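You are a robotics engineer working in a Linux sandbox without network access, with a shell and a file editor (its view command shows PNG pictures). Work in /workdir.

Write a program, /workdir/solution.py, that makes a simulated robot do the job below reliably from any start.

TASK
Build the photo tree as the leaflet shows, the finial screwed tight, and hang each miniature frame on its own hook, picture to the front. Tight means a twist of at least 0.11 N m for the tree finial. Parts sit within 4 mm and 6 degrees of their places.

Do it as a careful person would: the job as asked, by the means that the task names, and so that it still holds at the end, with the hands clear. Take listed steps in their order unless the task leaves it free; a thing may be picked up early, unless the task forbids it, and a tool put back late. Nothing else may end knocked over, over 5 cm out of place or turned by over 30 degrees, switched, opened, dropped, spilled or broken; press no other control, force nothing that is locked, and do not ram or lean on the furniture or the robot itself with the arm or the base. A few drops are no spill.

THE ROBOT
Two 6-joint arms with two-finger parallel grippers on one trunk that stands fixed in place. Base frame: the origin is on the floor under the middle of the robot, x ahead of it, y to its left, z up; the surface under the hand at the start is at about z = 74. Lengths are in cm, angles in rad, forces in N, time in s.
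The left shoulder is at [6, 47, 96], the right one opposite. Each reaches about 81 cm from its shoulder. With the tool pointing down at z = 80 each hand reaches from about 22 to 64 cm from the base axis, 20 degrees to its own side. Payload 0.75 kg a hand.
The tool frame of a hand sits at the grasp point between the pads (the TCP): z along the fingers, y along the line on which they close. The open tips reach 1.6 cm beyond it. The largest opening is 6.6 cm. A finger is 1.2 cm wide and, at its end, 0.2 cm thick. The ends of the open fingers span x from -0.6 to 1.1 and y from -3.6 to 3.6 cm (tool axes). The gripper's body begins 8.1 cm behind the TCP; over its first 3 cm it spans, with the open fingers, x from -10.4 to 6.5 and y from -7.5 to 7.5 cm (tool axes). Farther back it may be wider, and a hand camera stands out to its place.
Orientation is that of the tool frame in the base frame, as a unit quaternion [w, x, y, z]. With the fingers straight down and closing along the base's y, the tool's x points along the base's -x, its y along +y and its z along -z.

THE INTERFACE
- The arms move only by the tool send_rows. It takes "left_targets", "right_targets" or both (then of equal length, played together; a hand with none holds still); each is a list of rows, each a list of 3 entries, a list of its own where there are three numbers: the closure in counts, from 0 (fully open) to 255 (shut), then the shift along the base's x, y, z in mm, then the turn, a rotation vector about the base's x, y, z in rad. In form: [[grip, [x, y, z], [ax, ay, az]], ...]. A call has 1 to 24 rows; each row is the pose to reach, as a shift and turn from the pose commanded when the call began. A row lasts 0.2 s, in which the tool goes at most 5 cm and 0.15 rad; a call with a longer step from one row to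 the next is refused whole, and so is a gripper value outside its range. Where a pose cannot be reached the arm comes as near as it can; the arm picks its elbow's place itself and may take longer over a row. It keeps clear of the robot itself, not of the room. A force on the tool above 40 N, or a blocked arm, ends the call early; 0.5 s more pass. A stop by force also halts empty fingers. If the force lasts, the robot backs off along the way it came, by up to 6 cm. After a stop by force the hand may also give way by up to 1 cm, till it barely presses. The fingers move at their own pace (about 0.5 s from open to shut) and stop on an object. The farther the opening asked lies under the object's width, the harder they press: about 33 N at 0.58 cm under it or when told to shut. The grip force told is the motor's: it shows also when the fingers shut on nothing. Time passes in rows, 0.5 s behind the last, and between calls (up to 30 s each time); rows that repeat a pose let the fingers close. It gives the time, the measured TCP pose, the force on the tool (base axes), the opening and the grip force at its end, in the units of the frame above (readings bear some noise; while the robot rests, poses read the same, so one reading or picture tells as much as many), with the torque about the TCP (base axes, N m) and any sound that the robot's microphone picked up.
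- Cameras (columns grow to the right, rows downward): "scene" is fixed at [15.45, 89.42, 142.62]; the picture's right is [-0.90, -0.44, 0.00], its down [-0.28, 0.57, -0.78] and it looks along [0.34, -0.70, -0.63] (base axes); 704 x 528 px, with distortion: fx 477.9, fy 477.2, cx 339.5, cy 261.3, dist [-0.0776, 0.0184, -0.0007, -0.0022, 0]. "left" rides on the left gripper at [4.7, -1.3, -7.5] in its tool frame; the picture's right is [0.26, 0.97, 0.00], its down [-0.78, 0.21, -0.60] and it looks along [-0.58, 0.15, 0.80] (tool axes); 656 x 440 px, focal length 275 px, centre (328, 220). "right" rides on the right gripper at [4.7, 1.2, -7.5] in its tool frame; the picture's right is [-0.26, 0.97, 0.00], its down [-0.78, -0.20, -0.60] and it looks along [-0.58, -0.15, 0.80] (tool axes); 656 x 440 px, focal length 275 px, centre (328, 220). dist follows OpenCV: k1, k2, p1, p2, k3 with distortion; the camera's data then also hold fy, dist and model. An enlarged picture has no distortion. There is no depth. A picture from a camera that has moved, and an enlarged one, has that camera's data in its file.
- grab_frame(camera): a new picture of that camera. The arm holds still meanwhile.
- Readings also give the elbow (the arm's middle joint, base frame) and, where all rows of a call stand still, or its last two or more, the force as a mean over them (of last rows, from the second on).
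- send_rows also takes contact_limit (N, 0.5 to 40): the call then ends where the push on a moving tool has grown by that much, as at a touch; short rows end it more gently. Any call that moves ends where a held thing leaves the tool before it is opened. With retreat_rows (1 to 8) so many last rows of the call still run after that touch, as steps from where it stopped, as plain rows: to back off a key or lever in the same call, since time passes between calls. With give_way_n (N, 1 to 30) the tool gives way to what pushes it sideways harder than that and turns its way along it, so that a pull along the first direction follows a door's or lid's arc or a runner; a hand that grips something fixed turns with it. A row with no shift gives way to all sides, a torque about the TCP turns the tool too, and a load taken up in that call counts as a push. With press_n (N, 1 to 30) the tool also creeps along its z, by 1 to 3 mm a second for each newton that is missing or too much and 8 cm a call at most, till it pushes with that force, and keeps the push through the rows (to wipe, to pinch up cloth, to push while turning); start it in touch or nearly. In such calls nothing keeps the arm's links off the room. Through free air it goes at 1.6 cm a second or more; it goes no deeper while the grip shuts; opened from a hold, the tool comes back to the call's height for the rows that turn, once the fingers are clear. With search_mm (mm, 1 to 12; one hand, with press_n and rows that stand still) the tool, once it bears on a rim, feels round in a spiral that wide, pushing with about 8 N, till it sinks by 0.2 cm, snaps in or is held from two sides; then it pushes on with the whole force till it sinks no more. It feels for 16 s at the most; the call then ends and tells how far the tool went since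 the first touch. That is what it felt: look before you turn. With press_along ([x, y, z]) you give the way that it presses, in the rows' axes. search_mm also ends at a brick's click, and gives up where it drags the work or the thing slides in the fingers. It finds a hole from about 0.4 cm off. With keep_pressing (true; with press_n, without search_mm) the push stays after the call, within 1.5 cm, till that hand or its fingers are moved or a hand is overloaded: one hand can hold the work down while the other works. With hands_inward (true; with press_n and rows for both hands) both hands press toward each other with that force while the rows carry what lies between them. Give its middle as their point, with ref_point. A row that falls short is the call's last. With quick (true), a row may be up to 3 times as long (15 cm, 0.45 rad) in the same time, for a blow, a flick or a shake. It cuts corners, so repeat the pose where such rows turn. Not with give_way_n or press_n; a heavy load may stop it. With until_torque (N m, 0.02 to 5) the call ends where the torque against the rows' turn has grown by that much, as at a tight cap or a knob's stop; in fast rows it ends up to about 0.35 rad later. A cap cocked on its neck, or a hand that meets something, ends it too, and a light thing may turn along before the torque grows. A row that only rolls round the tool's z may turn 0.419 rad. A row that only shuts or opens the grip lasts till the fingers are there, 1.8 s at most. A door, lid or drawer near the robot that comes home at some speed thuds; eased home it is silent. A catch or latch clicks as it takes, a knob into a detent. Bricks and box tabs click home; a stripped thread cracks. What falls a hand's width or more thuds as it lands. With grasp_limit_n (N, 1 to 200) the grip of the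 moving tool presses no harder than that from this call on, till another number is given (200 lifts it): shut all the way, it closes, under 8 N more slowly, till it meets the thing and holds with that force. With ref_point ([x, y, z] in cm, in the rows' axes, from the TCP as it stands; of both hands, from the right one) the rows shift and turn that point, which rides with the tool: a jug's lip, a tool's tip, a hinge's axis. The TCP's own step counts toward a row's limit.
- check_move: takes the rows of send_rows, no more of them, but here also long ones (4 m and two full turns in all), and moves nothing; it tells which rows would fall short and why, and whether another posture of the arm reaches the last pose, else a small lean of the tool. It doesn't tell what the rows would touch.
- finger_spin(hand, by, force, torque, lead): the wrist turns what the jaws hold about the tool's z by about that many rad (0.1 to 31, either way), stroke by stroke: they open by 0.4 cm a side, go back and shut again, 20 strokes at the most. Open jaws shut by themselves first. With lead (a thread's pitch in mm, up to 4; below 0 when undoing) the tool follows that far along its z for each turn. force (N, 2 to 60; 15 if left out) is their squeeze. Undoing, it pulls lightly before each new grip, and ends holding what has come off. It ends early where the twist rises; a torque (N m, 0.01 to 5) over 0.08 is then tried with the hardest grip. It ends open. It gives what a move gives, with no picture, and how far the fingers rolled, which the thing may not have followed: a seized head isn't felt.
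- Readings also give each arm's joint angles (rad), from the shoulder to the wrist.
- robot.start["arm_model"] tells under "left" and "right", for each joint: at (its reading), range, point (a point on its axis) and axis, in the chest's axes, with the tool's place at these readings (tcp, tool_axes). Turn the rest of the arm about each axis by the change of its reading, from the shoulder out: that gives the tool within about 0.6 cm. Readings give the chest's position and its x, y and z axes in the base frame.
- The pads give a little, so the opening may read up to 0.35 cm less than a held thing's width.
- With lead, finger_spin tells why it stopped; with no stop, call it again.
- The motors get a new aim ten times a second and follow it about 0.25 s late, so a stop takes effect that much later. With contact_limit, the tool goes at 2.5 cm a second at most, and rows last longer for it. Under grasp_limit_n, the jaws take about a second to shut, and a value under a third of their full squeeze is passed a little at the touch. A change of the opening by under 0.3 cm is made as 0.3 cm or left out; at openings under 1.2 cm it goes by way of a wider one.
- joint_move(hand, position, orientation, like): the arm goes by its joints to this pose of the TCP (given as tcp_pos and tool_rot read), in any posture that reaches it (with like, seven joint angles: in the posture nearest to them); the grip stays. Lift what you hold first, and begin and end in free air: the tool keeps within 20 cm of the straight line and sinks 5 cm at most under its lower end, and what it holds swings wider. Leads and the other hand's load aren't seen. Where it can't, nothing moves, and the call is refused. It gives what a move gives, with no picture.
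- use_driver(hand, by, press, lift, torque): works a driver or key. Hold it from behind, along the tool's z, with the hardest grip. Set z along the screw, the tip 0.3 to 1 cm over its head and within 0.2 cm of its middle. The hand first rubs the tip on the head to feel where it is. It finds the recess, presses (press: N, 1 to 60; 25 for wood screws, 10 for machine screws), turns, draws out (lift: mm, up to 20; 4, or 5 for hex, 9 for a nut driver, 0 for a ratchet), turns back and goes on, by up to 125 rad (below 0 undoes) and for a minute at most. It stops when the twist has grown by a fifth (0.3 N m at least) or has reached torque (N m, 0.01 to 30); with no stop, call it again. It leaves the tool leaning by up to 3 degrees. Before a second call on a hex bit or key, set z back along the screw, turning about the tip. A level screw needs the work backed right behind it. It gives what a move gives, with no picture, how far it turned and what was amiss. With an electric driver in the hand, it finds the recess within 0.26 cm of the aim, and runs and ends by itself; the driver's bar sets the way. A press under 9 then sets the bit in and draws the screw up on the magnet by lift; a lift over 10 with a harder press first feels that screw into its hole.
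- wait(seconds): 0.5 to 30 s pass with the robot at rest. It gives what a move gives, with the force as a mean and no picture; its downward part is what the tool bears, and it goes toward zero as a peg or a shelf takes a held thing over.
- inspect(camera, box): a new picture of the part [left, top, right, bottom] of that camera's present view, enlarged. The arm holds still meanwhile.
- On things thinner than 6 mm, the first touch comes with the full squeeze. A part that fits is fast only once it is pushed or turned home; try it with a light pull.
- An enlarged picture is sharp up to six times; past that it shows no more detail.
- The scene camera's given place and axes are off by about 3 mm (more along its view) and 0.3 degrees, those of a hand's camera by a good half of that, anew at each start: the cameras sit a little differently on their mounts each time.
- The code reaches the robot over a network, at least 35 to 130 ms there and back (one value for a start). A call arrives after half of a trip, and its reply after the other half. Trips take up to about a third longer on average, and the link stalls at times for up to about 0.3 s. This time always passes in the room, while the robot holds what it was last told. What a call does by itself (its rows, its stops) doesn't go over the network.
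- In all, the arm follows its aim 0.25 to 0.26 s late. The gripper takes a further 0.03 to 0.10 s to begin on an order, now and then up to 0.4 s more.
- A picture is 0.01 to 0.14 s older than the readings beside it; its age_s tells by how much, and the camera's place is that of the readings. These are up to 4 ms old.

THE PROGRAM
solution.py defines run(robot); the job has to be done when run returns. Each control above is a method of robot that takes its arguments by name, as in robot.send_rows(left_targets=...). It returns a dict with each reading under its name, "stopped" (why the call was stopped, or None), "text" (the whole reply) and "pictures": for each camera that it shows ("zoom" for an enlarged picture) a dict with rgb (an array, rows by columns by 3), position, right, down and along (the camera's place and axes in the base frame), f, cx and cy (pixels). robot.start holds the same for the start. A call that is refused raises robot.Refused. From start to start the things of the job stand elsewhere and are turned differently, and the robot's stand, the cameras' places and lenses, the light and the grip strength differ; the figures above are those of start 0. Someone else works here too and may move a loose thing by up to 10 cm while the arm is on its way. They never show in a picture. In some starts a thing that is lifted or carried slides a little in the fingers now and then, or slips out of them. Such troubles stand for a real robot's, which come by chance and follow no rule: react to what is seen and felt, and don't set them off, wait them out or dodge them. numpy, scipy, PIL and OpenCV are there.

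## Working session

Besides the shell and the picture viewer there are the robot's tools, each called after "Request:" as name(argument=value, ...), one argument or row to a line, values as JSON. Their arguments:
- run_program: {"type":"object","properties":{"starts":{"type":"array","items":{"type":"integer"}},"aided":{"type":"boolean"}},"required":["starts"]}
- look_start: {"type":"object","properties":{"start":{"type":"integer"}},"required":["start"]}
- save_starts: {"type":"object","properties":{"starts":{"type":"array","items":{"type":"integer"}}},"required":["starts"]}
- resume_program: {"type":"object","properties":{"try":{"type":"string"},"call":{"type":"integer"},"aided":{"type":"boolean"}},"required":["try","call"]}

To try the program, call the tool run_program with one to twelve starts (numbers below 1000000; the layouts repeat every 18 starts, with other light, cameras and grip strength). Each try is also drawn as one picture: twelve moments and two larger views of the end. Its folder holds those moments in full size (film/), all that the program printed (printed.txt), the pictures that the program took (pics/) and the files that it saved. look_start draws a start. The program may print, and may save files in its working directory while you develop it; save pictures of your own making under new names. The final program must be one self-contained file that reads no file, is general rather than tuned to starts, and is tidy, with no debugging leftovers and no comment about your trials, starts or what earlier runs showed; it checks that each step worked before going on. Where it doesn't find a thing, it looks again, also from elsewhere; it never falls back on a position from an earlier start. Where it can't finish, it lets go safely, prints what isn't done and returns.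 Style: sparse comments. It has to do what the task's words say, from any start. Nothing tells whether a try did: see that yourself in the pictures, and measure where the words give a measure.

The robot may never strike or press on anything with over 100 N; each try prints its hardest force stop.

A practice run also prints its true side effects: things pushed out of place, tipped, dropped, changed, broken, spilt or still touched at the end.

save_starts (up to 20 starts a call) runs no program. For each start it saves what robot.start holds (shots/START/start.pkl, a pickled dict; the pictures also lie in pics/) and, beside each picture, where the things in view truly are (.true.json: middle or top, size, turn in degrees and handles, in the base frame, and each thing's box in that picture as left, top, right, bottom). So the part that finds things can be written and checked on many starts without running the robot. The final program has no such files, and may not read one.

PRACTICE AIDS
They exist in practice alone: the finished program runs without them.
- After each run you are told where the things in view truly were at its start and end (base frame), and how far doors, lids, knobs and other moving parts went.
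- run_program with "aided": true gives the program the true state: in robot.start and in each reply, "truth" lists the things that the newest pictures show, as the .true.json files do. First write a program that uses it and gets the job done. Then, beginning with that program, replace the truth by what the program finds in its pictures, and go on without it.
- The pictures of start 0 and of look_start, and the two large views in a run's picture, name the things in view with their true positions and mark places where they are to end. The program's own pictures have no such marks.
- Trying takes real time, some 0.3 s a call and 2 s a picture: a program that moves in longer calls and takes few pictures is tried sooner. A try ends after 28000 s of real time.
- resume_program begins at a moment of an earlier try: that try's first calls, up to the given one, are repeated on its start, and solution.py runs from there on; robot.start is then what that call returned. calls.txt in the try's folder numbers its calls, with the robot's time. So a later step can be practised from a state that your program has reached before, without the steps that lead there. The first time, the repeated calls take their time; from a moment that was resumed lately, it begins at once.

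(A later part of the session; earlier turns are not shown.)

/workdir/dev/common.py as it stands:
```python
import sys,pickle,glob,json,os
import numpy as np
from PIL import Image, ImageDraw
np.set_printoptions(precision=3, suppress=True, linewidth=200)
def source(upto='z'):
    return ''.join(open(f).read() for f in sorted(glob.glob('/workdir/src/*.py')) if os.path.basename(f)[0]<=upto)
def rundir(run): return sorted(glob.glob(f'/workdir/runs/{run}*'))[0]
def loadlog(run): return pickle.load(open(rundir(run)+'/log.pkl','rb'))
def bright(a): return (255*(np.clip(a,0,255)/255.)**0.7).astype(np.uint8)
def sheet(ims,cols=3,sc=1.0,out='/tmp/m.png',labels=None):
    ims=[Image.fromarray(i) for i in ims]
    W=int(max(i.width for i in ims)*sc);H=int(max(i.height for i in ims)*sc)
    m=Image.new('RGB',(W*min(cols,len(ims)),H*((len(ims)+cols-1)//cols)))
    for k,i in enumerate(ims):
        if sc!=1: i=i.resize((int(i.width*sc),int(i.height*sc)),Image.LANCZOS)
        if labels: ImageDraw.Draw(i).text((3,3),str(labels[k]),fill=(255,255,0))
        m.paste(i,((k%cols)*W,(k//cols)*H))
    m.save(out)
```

Request:
run_program(
  starts=[75,64,67,69,70,71,54,55,56,58],
)

```text
start 75: the program ran to its end; ended at 1423 s after 1021 calls; force stops 0; side effects: none; picture: runs/046_start75/film.png
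truly, at the start (base frame, cm): plain trunk piece middle [53.2, 36.1, 79.1], turned -104.0 degrees; long branch middle [47.6, 56.7, 77.5], turned -14.0 degrees; plain trunk piece middle [46.5, 37.8, 79.1], turned -104.0 degrees; middle branch middle [50.0, 49.9, 77.5], turned -14.0 degrees; threaded trunk piece middle [39.7, 39.5, 78.8], turned -104.0 degrees; short branch middle [62.0, 38.9, 75.7], turned -20.0 degrees; title plate middle [37.1, -16.6, 76.0], turned -96.0 degrees; red miniature frame middle [45.5, -17.5, 78.6], turned -96.0 degrees; blue miniature frame middle [54.8, -10.2, 78.6], turned -96.0 degrees; green miniature frame middle [44.6, -25.8, 78.6], turned -96.0 degrees; yellow miniature frame middle [54.0, -18.4, 78.6], turned -96.0 degrees; white miniature frame middle [53.1, -26.7, 78.6], turned -96.0 degrees; purple miniature frame middle [46.4, -9.3, 78.6], turned -96.0 degrees; tree finial middle [35.4, 45.0, 76.1], turned -119.0 degrees; miniature board middle [44.5, -17.4, 74.8], turned -96.0 degrees; tree foot middle [50.0, 12.0, 75.8], turned -90.0 degrees
truly, at the end (base frame, cm): plain trunk piece middle [39.7, 12.9, 88.0], turned -66.0 degrees; long branch middle [38.9, 12.6, 84.0], turned -66.0 degrees; plain trunk piece middle [39.7, 13.0, 80.5], turned -66.0 degrees; middle branch middle [38.8, 12.6, 91.5], turned -68.0 degrees; threaded trunk piece middle [39.6, 12.9, 95.2], turned -63.0 degrees; short branch middle [38.8, 12.5, 99.0], turned -66.0 degrees; title plate middle [35.8, 11.3, 76.6], turned -66.0 degrees; red miniature frame middle [32.8, 25.2, 81.5], turned -66.0 degrees; blue miniature frame middle [44.2, -0.4, 81.5], turned -66.0 degrees; green miniature frame middle [34.7, 21.2, 89.0], turned -67.0 degrees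; yellow miniature frame middle [41.9, 3.6, 89.0], turned -68.0 degrees; white miniature frame middle [36.5, 17.0, 96.5], turned -66.0 degrees; purple miniature frame middle [40.3, 7.7, 96.5], turned -66.0 degrees; tree finial middle [39.6, 12.9, 100.0], turned -42.0 degrees; branch board middle [45.4, 47.9, 75.4], turned -104.0 degrees; tree foot middle [39.7, 13.0, 75.8], turned -66.0 degrees
calls 1021 wall 1883 cpu 251

start 64: the program ran to its end; ended at 1563 s after 1099 calls; force stops 0; side effects: none; picture: runs/046_start64/film.png
truly, at the start (base frame, cm): plain trunk piece middle [55.8, 28.4, 79.1], turned -94.0 degrees; long branch middle [46.2, 50.2, 76.3], turned -33.0 degrees; plain trunk piece middle [48.8, 28.9, 79.1], turned -94.0 degrees; middle branch middle [38.2, 34.8, 76.3], turned 175.0 degrees; threaded trunk piece middle [41.8, 29.5, 78.8], turned -94.0 degrees; short branch middle [57.3, 22.4, 75.7], turned 169.0 degrees; title plate middle [36.6, -31.4, 76.0], turned -95.0 degrees; red miniature frame middle [45.0, -32.2, 78.6], turned -95.0 degrees; blue miniature frame middle [54.2, -24.7, 78.6], turned -95.0 degrees; green miniature frame middle [44.3, -40.5, 78.6], turned -95.0 degrees; yellow miniature frame middle [53.5, -32.9, 78.6], turned -95.0 degrees; white miniature frame middle [52.8, -41.2, 78.6], turned -95.0 degrees; purple miniature frame middle [45.8, -23.9, 78.6], turned -95.0 degrees; tree finial middle [36.2, 21.6, 75.5], turned 67.0 degrees; tree foot middle [50.0, 2.0, 75.8], turned -90.0 degrees; miniature board middle [44.0, -32.1, 74.8], turned -95.0 degrees
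truly, at the end (base frame, cm): plain trunk piece middle [38.2, 8.5, 80.5], turned -70.0 degrees; long branch middle [37.4, 8.2, 84.0], turned -70.0 degrees; plain trunk piece middle [38.2, 8.5, 88.0], turned -69.0 degrees; middle branch middle [37.4, 8.2, 91.5], turned -70.0 degrees; threaded trunk piece middle [38.2, 8.5, 95.2], turned -67.0 degrees; short branch middle [37.4, 8.2, 99.0], turned -69.0 degrees; title plate middle [34.3, 7.1, 76.6], turned -70.0 degrees; red miniature frame middle [32.2, 21.2, 81.5], turned -71.0 degrees; blue miniature frame middle [41.8, -5.1, 81.5], turned -70.0 degrees; green miniature frame middle [33.8, 17.0, 89.0], turned -67.0 degrees; yellow miniature frame middle [40.3, -0.8, 89.0], turned -71.0 degrees; white miniature frame middle [35.3, 12.8, 96.5], turned -69.0 degrees; purple miniature frame middle [38.8, 3.4, 96.5], turned -69.0 degrees; tree finial middle [38.2, 8.5, 100.0], turned -111.0 degrees; miniature board middle [44.2, -32.1, 74.8], turned -95.0 degrees
TROUBLE 152 ['lower trunk'] Stopped('stopped in row 7 (left hand): the held thing left the tool; t 
calls 1099 wall 1976 cpu 260

start 67: the program ran to its end; ended at 1615 s after 1143 calls; force stops 0; side effects: none; picture: runs/046_start67/film.png
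truly, at the start (base frame, cm): plain trunk piece middle [60.1, 19.2, 79.1], turned -95.0 degrees; long branch middle [50.0, 45.6, 75.0], turned -174.0 degrees; plain trunk piece middle [53.1, 19.8, 79.1], turned -95.0 degrees; middle branch middle [54.7, 32.4, 77.5], turned -5.0 degrees; threaded trunk piece middle [46.1, 20.4, 78.8], turned -95.0 degrees; short branch middle [68.3, 20.8, 75.0], turned 80.0 degrees; title plate middle [42.1, -40.6, 76.0], turned -93.0 degrees; red miniature frame middle [50.6, -41.0, 78.6], turned -93.0 degrees; blue miniature frame middle [59.5, -33.1, 78.6], turned -93.0 degrees; green miniature frame middle [50.2, -49.3, 78.6], turned -93.0 degrees; yellow miniature frame middle [59.1, -41.4, 78.6], turned -93.0 degrees; white miniature frame middle [58.7, -49.7, 78.6], turned -93.0 degrees; purple miniature frame middle [51.0, -32.7, 78.6], turned -93.0 degrees; tree finial middle [41.4, 21.2, 76.1], turned -152.0 degrees; miniature board middle [49.6, -41.0, 74.8], turned -93.0 degrees; tree foot middle [55.0, -8.0, 75.8], turned -90.0 degrees
truly, at the end (base frame, cm): plain trunk piece middle [36.7, 8.6, 88.0], turned -68.0 degrees; long branch middle [35.9, 8.3, 84.0], turned -70.0 degrees; plain trunk piece middle [36.8, 8.6, 80.5], turned -70.0 degrees; middle branch middle [35.9, 8.3, 91.5], turned -72.0 degrees; threaded trunk piece middle [36.7, 8.6, 95.2], turned -68.0 degrees; short branch middle [35.8, 8.3, 99.0], turned -72.0 degrees; title plate middle [32.8, 7.1, 76.6], turned -69.0 degrees; red miniature frame middle [30.8, 21.3, 81.5], turned -70.0 degrees; blue miniature frame middle [40.5, -5.0, 81.5], turned -70.0 degrees; green miniature frame middle [32.2, 17.1, 89.0], turned -69.0 degrees; yellow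 miniature frame middle [38.4, -0.9, 89.0], turned -73.0 degrees; white miniature frame middle [33.7, 12.9, 96.5], turned -72.0 degrees; purple miniature frame middle [36.9, 3.4, 96.5], turned -72.0 degrees; tree finial middle [36.7, 8.6, 100.0], turned 156.0 degrees; branch board middle [50.4, 29.6, 75.4], turned -95.0 degrees; tree foot middle [36.7, 8.6, 75.8], turned -70.0 degrees
calls 1143 wall 1982 cpu 267

start 69: the program ran to its end; ended at 1387 s after 1037 calls; force stops 0; side effects: none; picture: runs/046_start69/film.png
truly, at the start (base frame, cm): plain trunk piece middle [59.0, 14.1, 79.1], turned -94.0 degrees; long branch middle [44.8, 39.2, 75.7], turned 176.0 degrees; plain trunk piece middle [52.0, 14.6, 79.1], turned -94.0 degrees; middle branch middle [53.3, 27.1, 77.5], turned -4.0 degrees; threaded trunk piece middle [45.0, 15.0, 78.8], turned -94.0 degrees; short branch middle [67.9, 17.6, 75.7], turned -17.0 degrees; title plate middle [43.5, -39.3, 76.0], turned -102.0 degrees; red miniature frame middle [51.8, -41.2, 78.6], turned -102.0 degrees; blue miniature frame middle [61.9, -34.9, 78.6], turned -102.0 degrees; green miniature frame middle [50.0, -49.3, 78.6], turned -102.0 degrees; yellow miniature frame middle [60.1, -43.0, 78.6], turned -102.0 degrees; white miniature frame middle [58.3, -51.1, 78.6], turned -102.0 degrees; purple miniature frame middle [53.6, -33.1, 78.6], turned -102.0 degrees; tree finial middle [42.8, 20.1, 76.1], turned -117.0 degrees; miniature board middle [50.8, -41.0, 74.8], turned -102.0 degrees; tree foot middle [55.0, -8.0, 75.8], turned -90.0 degrees
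truly, at the end (base frame, cm): plain trunk piece middle [37.2, 5.3, 80.5], turned -71.0 degrees; long branch middle [36.3, 4.9, 84.0], turned -70.0 degrees; plain trunk piece middle [37.2, 5.2, 88.0], turned -67.0 degrees; middle branch middle [36.3, 4.9, 91.5], turned -69.0 degrees; threaded trunk piece middle [37.2, 5.2, 95.2], turned -67.0 degrees; short branch middle [36.3, 4.9, 99.0], turned -70.0 degrees; title plate middle [33.3, 3.8, 76.6], turned -69.0 degrees; red miniature frame middle [31.3, 18.0, 81.5], turned -70.0 degrees; blue miniature frame middle [40.6, -8.5, 81.5], turned -70.0 degrees; green miniature frame middle [32.6, 13.6, 89.0], turned -70.0 degrees; yellow miniature frame middle [39.4, -4.1, 89.0], turned -69.0 degrees; white miniature frame middle [34.3, 9.5, 96.5], turned -70.0 degrees; purple miniature frame middle [37.7, 0.1, 96.5], turned -70.0 degrees; tree finial middle [37.2, 5.2, 100.0], turned -177.0 degrees; miniature board middle [50.9, -41.1, 74.8], turned -103.0 degrees; branch board middle [49.1, 24.2, 75.4], turned -94.0 degrees
calls 1037 wall 1681 cpu 168

start 70: the program ran to its end; ended at 1383 s after 978 calls; force stops 0; side effects: none; picture: runs/046_start70/film.png
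truly, at the start (base frame, cm): plain trunk piece middle [52.9, 39.8, 79.1], turned -88.0 degrees; long branch middle [29.5, 56.8, 76.3], turned -86.0 degrees; plain trunk piece middle [45.9, 39.6, 79.1], turned -88.0 degrees; middle branch middle [46.0, 52.2, 77.5], turned 2.0 degrees; threaded trunk piece middle [38.9, 39.3, 78.8], turned -88.0 degrees; short branch middle [58.7, 35.2, 75.8], turned 89.0 degrees; title plate middle [31.3, -15.7, 76.0], turned -95.0 degrees; red miniature frame middle [39.7, -16.5, 78.6], turned -95.0 degrees; blue miniature frame middle [48.9, -8.9, 78.6], turned -95.0 degrees; green miniature frame middle [39.0, -24.7, 78.6], turned -95.0 degrees; yellow miniature frame middle [48.2, -17.2, 78.6], turned -95.0 degrees; white miniature frame middle [47.5, -25.5, 78.6], turned -95.0 degrees; purple miniature frame middle [40.5, -8.2, 78.6], turned -95.0 degrees; tree finial middle [31.3, 37.8, 76.1], turned 107.0 degrees; miniature board middle [38.8, -16.4, 74.8], turned -95.0 degrees; tree foot middle [45.0, 12.0, 75.8], turned -90.0 degrees
truly, at the end (base frame, cm): plain trunk piece middle [39.5, 12.5, 80.5], turned -64.0 degrees; long branch middle [38.8, 12.2, 84.0], turned -64.0 degrees; plain trunk piece middle [39.5, 12.6, 88.0], turned -60.0 degrees; middle branch middle [38.7, 12.2, 91.5], turned -63.0 degrees; threaded trunk piece middle [39.5, 12.6, 95.2], turned -61.0 degrees; short branch middle [38.7, 12.2, 99.0], turned -63.0 degrees; title plate middle [35.8, 10.7, 76.6], turned -65.0 degrees; red miniature frame middle [32.5, 24.7, 81.5], turned -65.0 degrees; blue miniature frame middle [44.3, -0.7, 81.5], turned -65.0 degrees; green miniature frame middle [34.0, 20.4, 89.0], turned -63.0 degrees; yellow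 miniature frame middle [42.7, 3.5, 89.0], turned -63.0 degrees; white miniature frame middle [36.1, 16.5, 96.5], turned -64.0 degrees; purple miniature frame middle [40.5, 7.5, 96.5], turned -64.0 degrees; tree finial middle [39.5, 12.6, 100.0], turned -97.0 degrees; branch board middle [42.1, 48.9, 75.4], turned -88.0 degrees; tree foot middle [39.5, 12.5, 75.8], turned -65.0 degrees
calls 978 wall 1847 cpu 248

start 71: the program ran to its end; ended at 1368 s after 908 calls; force stops 0; side effects: none; picture: runs/046_start71/film.png
truly, at the start (base frame, cm): plain trunk piece middle [51.1, 26.0, 79.1], turned -95.0 degrees; long branch middle [31.0, 48.8, 76.3], turned -91.0 degrees; plain trunk piece middle [44.2, 26.7, 79.1], turned -95.0 degrees; middle branch middle [47.4, 48.5, 76.3], turned 116.0 degrees; threaded trunk piece middle [37.2, 27.4, 78.8], turned -95.0 degrees; short branch middle [49.9, 28.7, 76.2], turned 167.0 degrees; title plate middle [31.5, -27.0, 76.0], turned -90.0 degrees; red miniature frame middle [40.0, -27.0, 78.6], turned -90.0 degrees; blue miniature frame middle [48.5, -18.7, 78.6], turned -90.0 degrees; green miniature frame middle [39.9, -35.3, 78.6], turned -90.0 degrees; yellow miniature frame middle [48.5, -27.0, 78.6], turned -90.0 degrees; white miniature frame middle [48.4, -35.3, 78.6], turned -90.0 degrees; purple miniature frame middle [40.0, -18.7, 78.6], turned -90.0 degrees; tree finial middle [30.4, 26.6, 76.1], turned -48.0 degrees; tree foot middle [45.0, 7.0, 75.8], turned -90.0 degrees; branch board middle [41.6, 36.5, 75.4], turned -95.0 degrees
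truly, at the end (base frame, cm): plain trunk piece middle [36.4, 7.0, 88.0], turned -70.0 degrees; long branch middle [35.6, 6.8, 84.0], turned -72.0 degrees; plain trunk piece middle [36.4, 7.1, 80.5], turned -70.0 degrees; middle branch middle [35.5, 6.8, 91.5], turned -73.0 degrees; threaded trunk piece middle [36.4, 7.0, 95.2], turned -69.0 degrees; short branch middle [35.5, 6.7, 99.0], turned -72.0 degrees; title plate middle [32.4, 5.7, 76.6], turned -71.0 degrees; red miniature frame middle [30.8, 20.0, 81.5], turned -72.0 degrees; blue miniature frame middle [39.6, -6.6, 81.5], turned -71.0 degrees; green miniature frame middle [32.2, 15.7, 89.0], turned -70.0 degrees; yellow miniature frame middle [37.8, -2.5, 89.0], turned -75.0 degrees; white miniature frame middle [33.7, 11.4, 96.5], turned -72.0 degrees; purple miniature frame middle [36.7, 1.9, 96.5], turned -72.0 degrees; tree finial middle [36.4, 7.0, 100.0], turned -8.0 degrees; branch board middle [41.6, 36.5, 75.4], turned -95.0 degrees; miniature board middle [39.0, -27.1, 74.8], turned -90.0 degrees
calls 908 wall 1778 cpu 222

start 54: the program ran to its end; ended at 1469 s after 1021 calls; force stops 0; side effects: none; picture: runs/046_start54/film.png
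truly, at the start (base frame, cm): plain trunk piece middle [61.2, 31.0, 79.1], turned -88.0 degrees; long branch middle [37.6, 46.3, 76.3], turned 91.0 degrees; plain trunk piece middle [54.2, 30.8, 79.1], turned -88.0 degrees; middle branch middle [54.4, 43.5, 77.5], turned 2.0 degrees; threaded trunk piece middle [47.2, 30.6, 78.8], turned -88.0 degrees; short branch middle [71.1, 34.3, 75.7], turned 53.0 degrees; title plate middle [44.1, -26.5, 76.0], turned -95.0 degrees; red miniature frame middle [52.6, -27.2, 78.6], turned -95.0 degrees; blue miniature frame middle [61.8, -19.7, 78.6], turned -95.0 degrees; green miniature frame middle [51.9, -35.5, 78.6], turned -95.0 degrees; yellow miniature frame middle [61.1, -28.0, 78.6], turned -95.0 degrees; white miniature frame middle [60.4, -36.2, 78.6], turned -95.0 degrees; purple miniature frame middle [53.3, -19.0, 78.6], turned -95.0 degrees; tree finial middle [41.6, 21.9, 75.6], turned 24.0 degrees; miniature board middle [51.6, -27.2, 74.8], turned -95.0 degrees; tree foot middle [55.0, 7.0, 75.8], turned -90.0 degrees
truly, at the end (base frame, cm): plain trunk piece middle [38.1, 8.4, 80.5], turned -72.0 degrees; long branch middle [37.2, 8.2, 84.0], turned -72.0 degrees; plain trunk piece middle [38.1, 8.4, 88.0], turned -69.0 degrees; middle branch middle [37.2, 8.1, 91.5], turned -72.0 degrees; threaded trunk piece middle [38.1, 8.4, 95.2], turned -69.0 degrees; short branch middle [37.2, 8.2, 99.0], turned -73.0 degrees; title plate middle [34.1, 7.0, 76.6], turned -71.0 degrees; red miniature frame middle [32.7, 21.4, 81.5], turned -72.0 degrees; blue miniature frame middle [41.0, -5.3, 81.5], turned -72.0 degrees; green miniature frame middle [33.9, 17.0, 89.0], turned -72.0 degrees; yellow miniature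 frame middle [39.9, -1.0, 89.0], turned -72.0 degrees; white miniature frame middle [35.4, 12.8, 96.5], turned -72.0 degrees; purple miniature frame middle [38.3, 3.3, 96.5], turned -72.0 degrees; tree finial middle [38.1, 8.4, 100.0], turned -9.0 degrees; branch board middle [50.4, 40.2, 75.4], turned -88.0 degrees; tree foot middle [38.1, 8.4, 75.8], turned -71.0 degrees
TROUBLE 420 ['plate'] finial 
TROUBLE 503 ['plate'] Stopped('stopped in row 9 (left hand): the held thing left the tool; t 
TROUBLE 530 ['plate'] Stopped('stopped in row 8 (left hand): the held thing left the tool; t 
calls 1021 wall 1890 cpu 270

start 55: the program ran to its end; ended at 1244 s after 856 calls; force stops 0; side effects: none; picture: runs/046_start55/film.png
truly, at the start (base frame, cm): plain trunk piece middle [51.2, 30.7, 79.1], turned -95.0 degrees; long branch middle [44.5, 53.9, 76.3], turned 160.0 degrees; plain trunk piece middle [44.2, 31.3, 79.1], turned -95.0 degrees; middle branch middle [45.8, 43.8, 77.5], turned -5.0 degrees; threaded trunk piece middle [37.3, 31.9, 78.8], turned -95.0 degrees; short branch middle [49.5, 19.1, 75.7], turned -167.0 degrees; title plate middle [33.6, -25.5, 76.0], turned -95.0 degrees; red miniature frame middle [42.1, -26.2, 78.6], turned -95.0 degrees; blue miniature frame middle [51.3, -18.7, 78.6], turned -95.0 degrees; green miniature frame middle [41.4, -34.5, 78.6], turned -95.0 degrees; yellow miniature frame middle [50.6, -27.0, 78.6], turned -95.0 degrees; white miniature frame middle [49.8, -35.3, 78.6], turned -95.0 degrees; purple miniature frame middle [42.8, -18.0, 78.6], turned -95.0 degrees; tree finial middle [33.2, 39.6, 76.1], turned -61.0 degrees; miniature board middle [41.1, -26.1, 74.8], turned -95.0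 degrees; tree foot middle [45.0, 7.0, 75.8], turned -90.0 degrees
truly, at the end (base frame, cm): plain trunk piece middle [37.5, 8.4, 88.0], turned -68.0 degrees; long branch middle [36.6, 8.1, 84.0], turned -72.0 degrees; plain trunk piece middle [37.5, 8.4, 80.5], turned -72.0 degrees; middle branch middle [36.6, 8.1, 91.5], turned -70.0 degrees; threaded trunk piece middle [37.4, 8.4, 95.2], turned -67.0 degrees; short branch middle [36.6, 8.1, 99.0], turned -70.0 degrees; title plate middle [33.5, 7.0, 76.6], turned -71.0 degrees; red miniature frame middle [32.3, 21.4, 81.5], turned -74.0 degrees; blue miniature frame middle [40.5, -5.3, 81.5], turned -73.0 degrees; green miniature frame middle [33.1, 16.9, 89.0], turned -71.0 degrees; yellow miniature frame middle [39.4, -1.0, 89.0], turned -70.0 degrees; white miniature frame middle [34.5, 12.7, 96.5], turned -71.0 degrees; purple miniature frame middle [37.8, 3.2, 96.5], turned -70.0 degrees; tree finial middle [37.4, 8.4, 100.0], turned 169.0 degrees; branch board middle [41.5, 41.0, 75.4], turned -95.0 degrees; miniature board middle [41.1, -26.2, 74.8], turned -95.0 degrees
calls 856 wall 1696 cpu 215

start 56: the program ran to its end; ended at 1300 s after 911 calls; force stops 0; side effects: none; picture: runs/046_start56/film.png
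truly, at the start (base frame, cm): plain trunk piece middle [54.3, 17.1, 79.1], turned -95.0 degrees; long branch middle [48.8, 40.2, 76.2], turned -11.0 degrees; plain trunk piece middle [47.4, 17.7, 79.1], turned -95.0 degrees; middle branch middle [48.9, 30.2, 77.5], turned -5.0 degrees; threaded trunk piece middle [40.4, 18.3, 78.8], turned -95.0 degrees; short branch middle [55.1, 6.3, 75.7], turned -174.0 degrees; title plate middle [39.1, -37.4, 76.0], turned -101.0 degrees; red miniature frame middle [47.5, -39.0, 78.6], turned -101.0 degrees; blue miniature frame middle [57.4, -32.4, 78.6], turned -101.0 degrees; green miniature frame middle [45.9, -47.1, 78.6], turned -101.0 degrees; yellow miniature frame middle [55.8, -40.6, 78.6], turned -101.0 degrees; white miniature frame middle [54.3, -48.7, 78.6], turned -101.0 degrees; purple miniature frame middle [49.0, -30.8, 78.6], turned -101.0 degrees; tree finial middle [36.4, 22.9, 76.1], turned -116.0 degrees; miniature board middle [46.5, -38.8, 74.8], turned -101.0 degrees; tree foot middle [50.0, -8.0, 75.8], turned -90.0 degrees
truly, at the end (base frame, cm): plain trunk piece middle [37.9, 7.3, 80.5], turned -70.0 degrees; long branch middle [37.1, 7.0, 84.0], turned -70.0 degrees; plain trunk piece middle [37.9, 7.3, 88.0], turned -69.0 degrees; middle branch middle [37.1, 6.9, 91.5], turned -69.0 degrees; threaded trunk piece middle [37.9, 7.2, 95.2], turned -68.0 degrees; short branch middle [37.1, 7.0, 99.0], turned -71.0 degrees; title plate middle [33.9, 5.9, 76.6], turned -70.0 degrees; red miniature frame middle [32.1, 20.1, 81.5], turned -71.0 degrees; blue miniature frame middle [41.4, -6.3, 81.5], turned -70.0 degrees; green miniature frame middle [33.1, 15.6, 89.0], turned -69.0 degrees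; yellow miniature frame middle [40.1, -2.1, 89.0], turned -69.0 degrees; white miniature frame middle [35.1, 11.6, 96.5], turned -72.0 degrees; purple miniature frame middle [38.3, 2.1, 96.5], turned -70.0 degrees; tree finial middle [37.9, 7.2, 100.0], turned 131.0 degrees; branch board middle [44.5, 27.5, 75.4], turned -95.0 degrees; tree foot middle [37.9, 7.3, 75.8], turned -70.0 degrees
calls 911 wall 1666 cpu 172

start 58: the program ran to its end; ended at 790 s after 366 calls; force stops 0; side effects: none; picture: runs/046_start58/film.png
truly, at the start (base frame, cm): plain trunk piece middle [49.8, 17.4, 79.1], turned -96.0 degrees; long branch middle [41.1, 36.9, 77.5], turned -6.0 degrees; plain trunk piece middle [42.8, 18.1, 79.1], turned -96.0 degrees; middle branch middle [44.5, 30.6, 77.5], turned -6.0 degrees; threaded trunk piece middle [35.8, 18.7, 78.8], turned -96.0 degrees; short branch middle [48.4, 24.1, 77.5], turned -6.0 degrees; title plate middle [33.6, -40.5, 76.0], turned -86.0 degrees; red miniature frame middle [42.1, -39.9, 78.6], turned -86.0 degrees; blue miniature frame middle [50.0, -31.0, 78.6], turned -86.0 degrees; green miniature frame middle [42.7, -48.2, 78.6], turned -86.0 degrees; yellow miniature frame middle [50.6, -39.3, 78.6], turned -86.0 degrees; white miniature frame middle [51.1, -47.6, 78.6], turned -86.0 degrees; purple miniature frame middle [41.5, -31.6, 78.6], turned -86.0 degrees; tree finial middle [27.7, 21.8, 76.1], turned 52.0 degrees; tree foot middle [45.0, -8.0, 75.8], turned -90.0 degrees; miniature board middle [41.1, -40.0, 74.8], turned -86.0 degrees
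truly, at the end (base frame, cm): plain trunk piece middle [49.8, 17.4, 79.1], turned -96.0 degrees; long branch middle [41.1, 36.9, 77.5], turned -6.0 degrees; plain trunk piece middle [42.8, 18.1, 79.1], turned -96.0 degrees; middle branch middle [44.5, 30.6, 77.5], turned -6.0 degrees; threaded trunk piece middle [35.8, 18.7, 78.8], turned -96.0 degrees; short branch middle [48.4, 24.1, 77.5], turned -6.0 degrees; title plate middle [33.6, -40.5, 76.0], turned -86.0 degrees; red miniature frame middle [42.1, -39.9, 78.6], turned -86.0 degrees; blue miniature frame middle [50.0, -31.0, 78.6], turned -86.0 degrees; green miniature frame middle [42.7, -48.2, 78.6], turned -86.0 degrees; yellow miniature frame middle [50.6, -39.3, 78.6], turned -86.0 degrees; white miniature frame middle [51.1, -47.6, 78.6], turned -86.0 degrees; purple miniature frame middle [41.5, -31.6, 78.6], turned -86.0 degrees; tree finial middle [27.7, 21.8, 76.1], turned 52.0 degrees; tree leaflet middle [69.3, -36.4, 87.3], turned -87.0 degrees; miniature board middle [41.1, -40.0, 74.8], turned -86.0 degrees
TROUBLE 366 [] Unseen('the foot is nowhere to be seen') 
CRASH call:2554 < send:973 < drive:1012 < go:1305 < park:1340 < views:1629 <run_path>._Enough: enough
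calls 366 wall 742 cpu 96
```

```bash
cd /workdir; cut -c1-200 runs/046_start58/notes.txt | head -60; cat dev/show.py | head -30
```

```text
[7] candidate branch board [38.6 27.6 74. ] 0.74 scene
[8] rests ['0:0.68', '0:0.69'] 1
[8] stock [0.13 0.16 0.18] []
[11] candidate branch board [ 59.1 -52.   74. ] 0.35 right
[13] candidate branch board [ 55.7 -40.1  74. ] 0.38 right
[15] candidate branch board [37.2 27.  74. ] 0.41 right
[15] candidate branch board [29.3 27.8 74. ] 0.36 right
[15] candidate branch board [44.5 29.2 74. ] 0.35 right
[20] candidate branch board [39.1 28.2 74. ] 0.55 left
[21] rests ['0:0.66', '0:0.68'] 1
[21] stock [0.12 0.15 0.17] []
[23] candidate branch board [47.2 71.7 74. ] 0.55 left
[24] rests ['0:0.36', '0:0.18', '0:0.18'] 1
[24] candidate branch board [43.  68.1 74. ] 0.51 left
[25] rests ['0:0.33', '0:0.18', '0:0.17'] 1
[30] candidate branch board [ 35.5 -39.3  74. ] 0.45 right
[30] candidate branch board [ 66.6 -38.7  74. ] 0.37 right
[32] candidate branch board [ 76.1 -32.   74. ] 0.32 right
[32] candidate branch board [27.5  0.2 74. ] 0.31 right
[32] candidate branch board [ 79.9 -31.6  74. ] 0.31 right
[37] candidate branch board [39.7 28.4 74. ] 0.46 left
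[39] candidate branch board [39.1 27.7 74. ] 0.65 left
[40] rests ['0:0.68', '0:0.69'] 1
[40] stock [0.14 0.16 0.18] []
[42] candidate branch board [66.7 72.1 74. ] 0.46 left
[42] candidate branch board [69.1 73.3 74. ] 0.46 left
[42] candidate branch board [72.2 74.9 74. ] 0.46 left
[47] candidate branch board [ 83.4 -44.2  74. ] 0.34 right
[47] candidate branch board [ 46.7 -42.9  74. ] 0.33 right
[47] candidate branch board [ 80.3 -48.1  74. ] 0.28 right
[49] candidate branch board [0. 0. 0.] 0.30 right
[54] candidate branch board [84.6 32.2 74. ] 0.38 left
[59] candidate branch board [ 75.4 -46.7  74. ] 0.31 right
[59] candidate branch board [ 65.8 -49.3  74. ] 0.27 right
[59] candidate branch board [ 80.  -42.3  74. ] 0.23 right
[64] candidate branch board [56.  76.2 74. ] 0.52 left
[65] rests ['0:0.33', '0:0.31', '0:0.30', '0:0.25', '0:0.23', '0:0.21', '0:0.20', '0:0.20', '0:0.18'] 1
[65] candidate branch board [53.2 71.2 74. ] 0.49 left
[65] candidate branch board [42.1 78.3 74. ] 0.48 left
[67] candidate branch board [60.5 64.9 74. ] 0.42 left
[67] candidate branch board [84.2 34.  74. ] 0.37 left
[72] candidate branch board [ 37.3 -39.1  74. ] 0.38 right
[72] candidate branch board [ 64.8 -38.9  74. ] 0.37 right
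[77] candidate branch board [34.2 76.6 74. ] 0.53 left
[78] rests ['0:0.34', '0:0.17', '0:0.16'] 1
[78] candidate branch board [38.5 76.6 74. ] 0.52 left
[79] rests ['0:0.34', '0:0.15', '0:0.14', '0:0.13'] 1
[79] candidate branch board [26.3 76.7 74. ] 0.48 left
[84] candidate branch board [ 55.7 -39.4  74. ] 0.40 right
[86] candidate branch board [ 36.9 -40.9  74. ] 0.39 right
[86] candidate branch board [ 41.2 -43.5  74. ] 0.38 right
[86] candidate branch board [ 41.1 -40.3  74. ] 0.36 right
[91] candidate branch board [39.  28.3 74. ] 0.58 left
[92] rests ['0:0.67', '0:0.68'] 1
[92] stock [0.16 0.12 0.16] []
[94] candidate branch board [39.  27.3 74. ] 0.75 left
[95] rests ['0:0.67', '0:0.68'] 1
[95] stock [0.14 0.18 0.19] []
[100] candidate branch board [ 63.2 -37.2  74. ] 0.54 right
[101] rests ['0:0.43', '0:0.31'] 1
# show.py RUN calls... : pictures of these calls with the fitted edges (env C columns, S scale, R=1 raw)
import sys; sys.path.insert(0,'/workdir/dev')
from common import *
import cv2
def numbers(args):
    out=[]
    for a in args: out+=list(range(int(a.split('-')[0]),int(a.split('-')[-1])+1))
    return out
def pictures(run):
    d=rundir(run); base,fits,_=pickle.load(open(d+'/fits.pkl','rb')); _,log=loadlog(run)
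    files=sorted(glob.glob(d+'/pics/*.png'),key=lambda f:int(os.path.basename(f).split('_')[0]))
    calls=[base+i+1 for i,e in enumerate(log) if e[2].get('pictures')]
    return dict(zip(calls,files[len(files)-len(calls):])),fits
if __name__=='__main__':
    files,fits=pictures(sys.argv[1]); ims=[]
    for c in numbers(sys.argv[2:]):
        if c not in files: continue
        rgb=np.array(Image.open(files[c]).convert('RGB'))
        im=np.ascontiguousarray((255*(rgb/max(np.percentile(rgb,99.5),60)).clip(0,1)**0.7).astype(np.uint8)); text=str(c)
        if c in fits and not os.environ.get('R'):
            for name,u,m in fits[c][2]:
                text+=f' {name[:3]}{float(m.mean()):.2f}'
                for v,k in zip(np.round(u).astype(int),m): cv2.circle(im,(int(v[0]),int(v[1])),1,(0,255,0) if k>0.4 else (255,0,255),-1)
        cv2.putText(im,text,(3,14),0,0.45,(255,255,0),1); ims.append(im)
    sheet(ims,cols=int(os.environ.get('C',2)),sc=float(os.environ.get('S',1)))
```

```bash
cd /workdir; C=2 python3 dev/show.py 046_start58 7 8 20 94; grep -nE "pinned|stock|calibr|locks|foot" runs/046_start58/notes.txt | cut -c1-200 | sed -n 1,60p; head -12 runs/046_start58/calls.txt | cut -c1-150
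```

```text
3:[8] stock [0.13 0.16 0.18] []
11:[21] stock [0.12 0.15 0.17] []
24:[40] stock [0.14 0.16 0.18] []
55:[92] stock [0.16 0.12 0.16] []
58:[95] stock [0.14 0.18 0.19] []
63:[102] stock [0.1  0.21 0.24] []
66:[103] stock [0.3  0.19 0.11] []
70:[111] stock [0.14 0.17 0.18] []
78:[118] stock [0.13 0.16 0.18] []
92:[151] stock [0.86 0.81 0.82] [('low', 1), ('upp', 0), ('thr', 2)]
93:[151] pinned branch board [39.1 27.6 74.9] -96 0 [0.57]
96:[155] stock [0.73 0.63 0.7  0.75 0.66 0.75 0.77] [('red', 1), ('blu', 3), ('gre', 2), ('yel', 4), ('whi', 5), ('pur', 0), ('pla', 6)]
97:[155] pinned frame board [ 40.3 -40.   74.8] -86 0 [0.71]
98:[159] locks [0.74]
99:[161] calibrated {'red': '0.72', 'blue': '0.81', 'green': '0.68', 'yellow': '0.84', 'white': '0.66', 'purple': '0.78', 'plate': '0.94', 'frame ': '0.76'} [ 13. -29.  30. -18. -37.  10.]
100:[164] locks [0.72 0.72 0.72 0.72 0.72 0.72]
101:[166] calibrated {'red': '0.73', 'blue': '0.81', 'green': '0.68', 'white': '0.77', 'purple': '0.80', 'plate': '0.94', 'frame ': '0.69'} [ 14. -27.  29. -18. -37.  10.]
102:[172] locks [0.69 0.69 0.69 0.69 0.69 0.69]
103:[174] calibrated {'lower ': '0.78', 'upper ': '0.75', 'thread': '0.81', 'branch': '0.64'} [ 23. -19.  23. -28. -37.  43.]
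104:[177] locks [0.77]
105:[179] calibrated {'lower ': '0.82', 'upper ': '0.80', 'branch': '0.74'} [ 23. -19.  23. -29. -40.  44.]
106:[182] stock [0.84 0.84 0.87] [('low', 0), ('upp', 1), ('thr', 2)]
107:[185] candidate foot [ 65.4 -20.2  74. ] 0.37 scene
108:[188] candidate foot [44.9 -8.1 74. ] 0.46 right
109:[193] candidate foot [44.9 -8.1 74. ] 0.66 left
111:[200] candidate foot [44.9 -8.  74. ] 0.48 right
112:[200] candidate foot [ 62.8 -29.1  74. ] 0.33 right
113:[205] candidate foot [45.3 -8.2 74. ] 0.63 left
115:[212] candidate foot [45.2 -8.  74. ] 0.40 right
116:[214] candidate foot [45.2 -7.9 74. ] 0.48 right
117:[217] candidate foot [ 65.9 -22.3  74. ] 0.42 scene
118:[217] candidate foot [ 68.1 -50.6  74. ] 0.41 scene
119:[220] candidate foot [ 62.6 -42.1  74. ] 0.41 right
120:[222] candidate foot [45.2 -7.9 74. ] 0.45 right
121:[227] candidate foot [45.3 -7.9 74. ] 0.68 left
123:[237] candidate foot [14.  18.5 74. ] 0.32 left
124:[239] candidate foot [39.  60.1 74. ] 0.30 left
125:[244] candidate foot [ 62.9 -27.2  74. ] 0.32 right
126:[246] candidate foot [45.3 -8.1 74. ] 0.49 right
127:[251] candidate foot [45.3 -9.  74. ] 0.51 left
129:[261] candidate foot [49.7 31.  74. ] 0.25 left
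130:[263] candidate foot [57.7 73.3 74. ] 0.30 left
131:[268] candidate foot [ 74.7 -38.1  74. ] 0.33 right
132:[270] candidate foot [88.  22.8 74. ] 0.33 right
133:[270] candidate foot [89.6 21.  74. ] 0.32 right
134:[275] candidate foot [0. 0. 0.] 0.30 left
135:[280] candidate foot [73.  -6.8 74. ] 0.32 right
136:[280] candidate foot [ 61.5 -29.4  74. ] 0.30 right
137:[280] candidate foot [ 61.2 -24.3  74. ] 0.26 right
138:[285] candidate foot [48.  64.8 74. ] 0.27 left
139:[287] candidate foot [57.3 59.7 74. ] 0.33 left
140:[287] candidate foot [58.1 61.8 74. ] 0.32 left
141:[292] candidate foot [ 67.9 -51.8  74. ] 0.34 right
142:[292] candidate foot [ 60.5 -37.1  74. ] 0.31 right
143:[292] candidate foot [ 61.1 -43.7  74. ] 0.31 right
144:[297] candidate foot [29.3 75.2 74. ] 0.32 left
145:[297] candidate foot [33.3 73.5 74. ] 0.29 left
146:[297] candidate foot [37.4 75.5 74. ] 0.29 left
147:[302] candidate foot [ 62.3 -29.2  74. ] 0.37 right
148:[302] candidate foot [ 62.4 -35.1  74. ] 0.32 right
1 0.8 s joint_move
2 5.6 s send_rows
3 6.8 s joint_move
4 7.6 s joint_move
5 10.8 s send_rows
6 12.0 s joint_move
7 12.1 s inspect
8 13.1 s inspect
9 15.6 s joint_move
10 18.7 s send_rows
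11 18.8 s inspect
12 22.9 s send_rows
```

View /tmp/m.png

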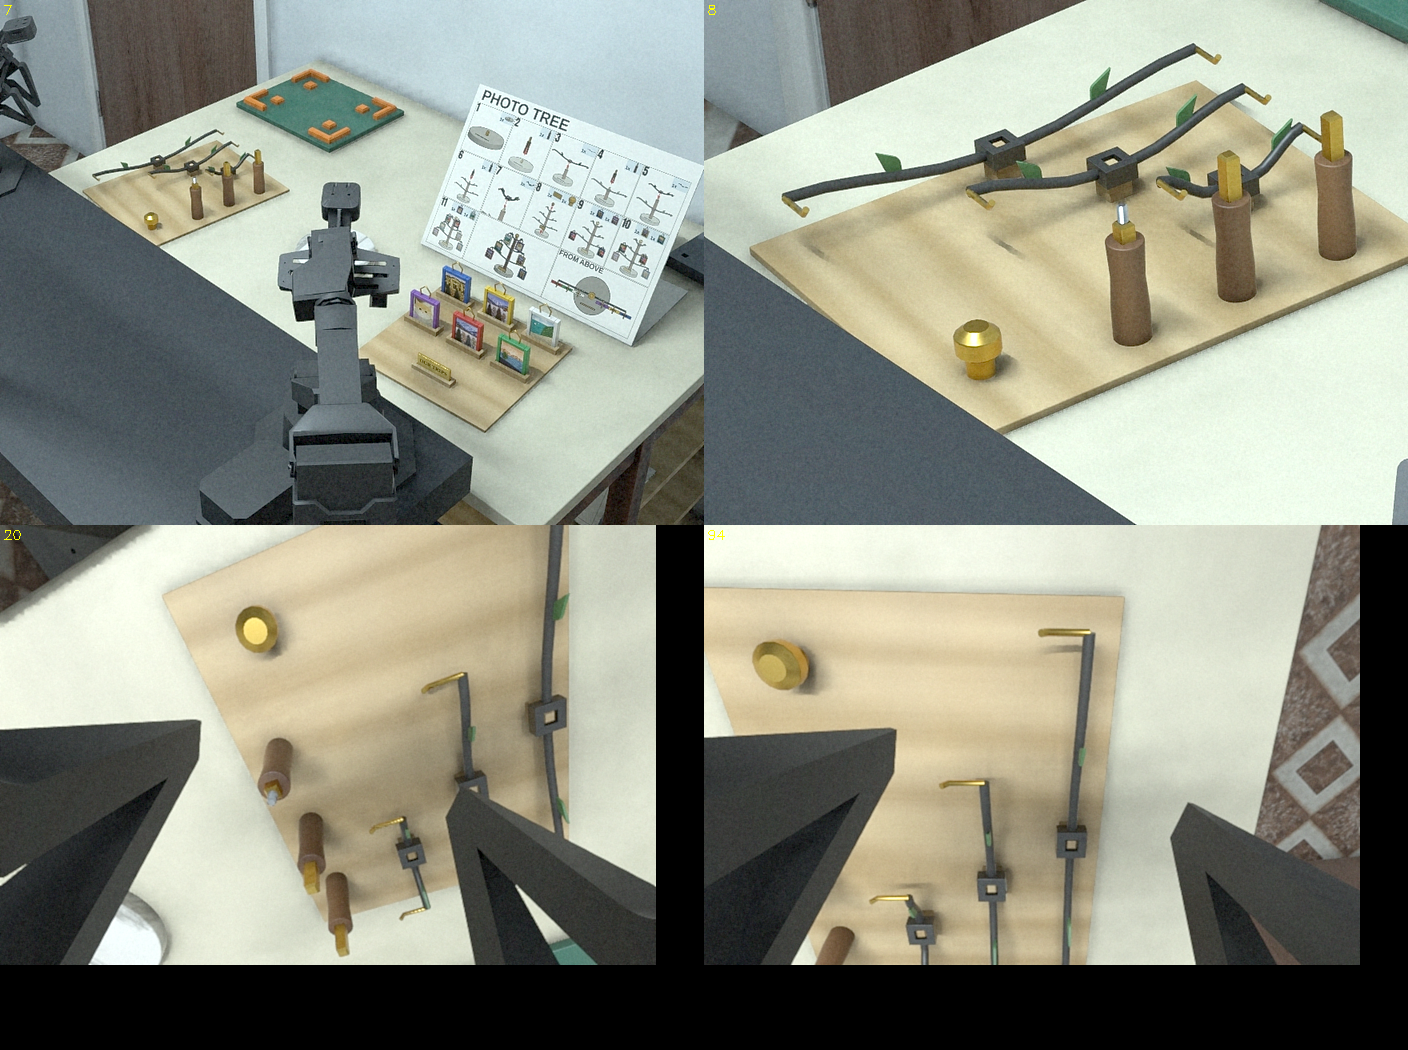

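```bash
cd /workdir; sed -n 78,93p runs/046_start58/notes.txt | cut -c1-150; grep -E "rests" runs/046_start58/notes.txt | tail -8; cat dev/replay.py; C=2 python3 dev/show.py 046_start58 188 193 194 195 196 197
```

```text
[118] stock [0.13 0.16 0.18] []
[123] candidate branch board [ 50.4 -39.3  74. ] 0.38 right
[128] candidate branch board [86.7 32.4 74. ] 0.41 left
[133] candidate branch board [ 35.8 -39.9  74. ] 0.41 right
[138] candidate branch board [62.9 81.7 74. ] 0.54 left
[139] rests ['0:0.31', '0:0.26', '0:0.24', '0:0.22'] 1
[139] candidate branch board [41. 84. 74.] 0.52 left
[140] rests ['0:0.33', '0:0.14', '0:0.12', '0:0.09', '0:0.09', '0:0.09', '0:0.09', '0:0.09'] 1
[140] candidate branch board [44.9 87.8 74. ] 0.49 left
[145] candidate branch board [ 27.7 -17.1  74. ] 0.32 right
[145] candidate branch board [ 26.6 -12.6  74. ] 0.32 right
[145] candidate branch board [26.7 -3.2 74. ] 0.31 right
[150] candidate branch board [39.3 27.9 74. ] 0.62 left
[151] rests ['0:0.68', '0:0.68'] 1
[151] stock [0.86 0.81 0.82] [('low', 1), ('upp', 0), ('thr', 2)]
[151] pinned branch board [39.1 27.6 74.9] -96 0 [0.57]
[139] rests ['0:0.31', '0:0.26', '0:0.24', '0:0.22'] 1
[140] rests ['0:0.33', '0:0.14', '0:0.12', '0:0.09', '0:0.09', '0:0.09', '0:0.09', '0:0.09'] 1
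[151] rests ['0:0.68', '0:0.68'] 1
[155] rests ['0:0.70', '0:0.70'] 1
[198] rests ['0:0.42', '0:0.42'] 1
[210] rests ['0:0.42', '0:0.41'] 1
[232] rests ['0:0.42', '0:0.42'] 1
[256] rests ['0:0.43', '0:0.43'] 1
# replay.py RUN SNAP END : feed the logged readings and pictures to the filter, from a snapshot on
import sys,types; sys.path.insert(0,'/workdir/dev')
from make import *
from show import pictures
exec(build())
def shot_of(log,files,base,c):
    (name,s),=log[c-base-1][2]['pictures'].items() if len(log[c-base-1][2]['pictures'])==1 else [(None,None)]
    s=dict(s); s['rgb']=np.array(Image.open(files[c]).convert('RGB')); return s
def overlay(pic,S,text):
    im=np.ascontiguousarray((255*(pic.rgb/max(np.percentile(pic.rgb,99.5),60)).clip(0,1)**0.7).astype(np.uint8))
    for t,s in S.items():
        for v,k in zip(np.round(pic.project(apply(t.T,s.P))[0]).astype(int),s.match): cv2.circle(im,(int(v[0]),int(v[1])),1,(0,255,0) if k>0.4 else (255,0,255),-1)
    cv2.putText(im,text,(3,14),0,0.45,(255,255,0),1); return im
def replay(run,a,b,hook=lambda job,c:0):
    job=_load(snapshot(f'{run}:{a}'),types.SimpleNamespace()); files,fits=pictures(run); _,log=loadlog(run)
    base=pickle.load(open(rundir(run)+'/fits.pkl','rb'))[0]; ims={}; moved=True
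    for c in range(a+1,b+1):
        name,k,r=log[c-base-1]; hook(job,c)
        if name in('send_rows','joint_move'):
            arm=job.left if 'left_targets' in k or k.get('hand')=='left' else job.right
            q=arm.q; arm.read(r); arm.shaken(norm((arm.q-q)*LEVER)); moved=True
        elif c in files:
            eye={'scene':job.scene,'left':job.left.camera,'right':job.right.camera}[k['camera']]
            for arm in job.arms:
                if arm.held and moved: arm.held.loosen(SLIDE,PINCH)
            moved=False; s=shot_of(log,files,base,c); lens=job.lens(eye)
            if eye.parent: eye.parent.refine(camera_pose(s)@inv(eye.parent.mount),4)
            pic=Picture(s,eye,lens.blockers); S=fit(job.belief,pic,job.things,job.things)
            held=[arm.held for arm in job.arms if arm.held]
            print(c,eye.name,{t.name[:4]:round(float(x.match.mean()),2) for t,x in S.items()},[np.round(np.r_[t.local[:3,3],rotvec(t.local)/DEG],2) for t in held])
            ims[c]=overlay(pic,S,str(c))
    return job,ims
if __name__=='__main__':
    job,ims=replay(sys.argv[1],int(sys.argv[2]),int(sys.argv[3])); sheet(list(ims.values())[-9:],cols=3,sc=0.75)
```

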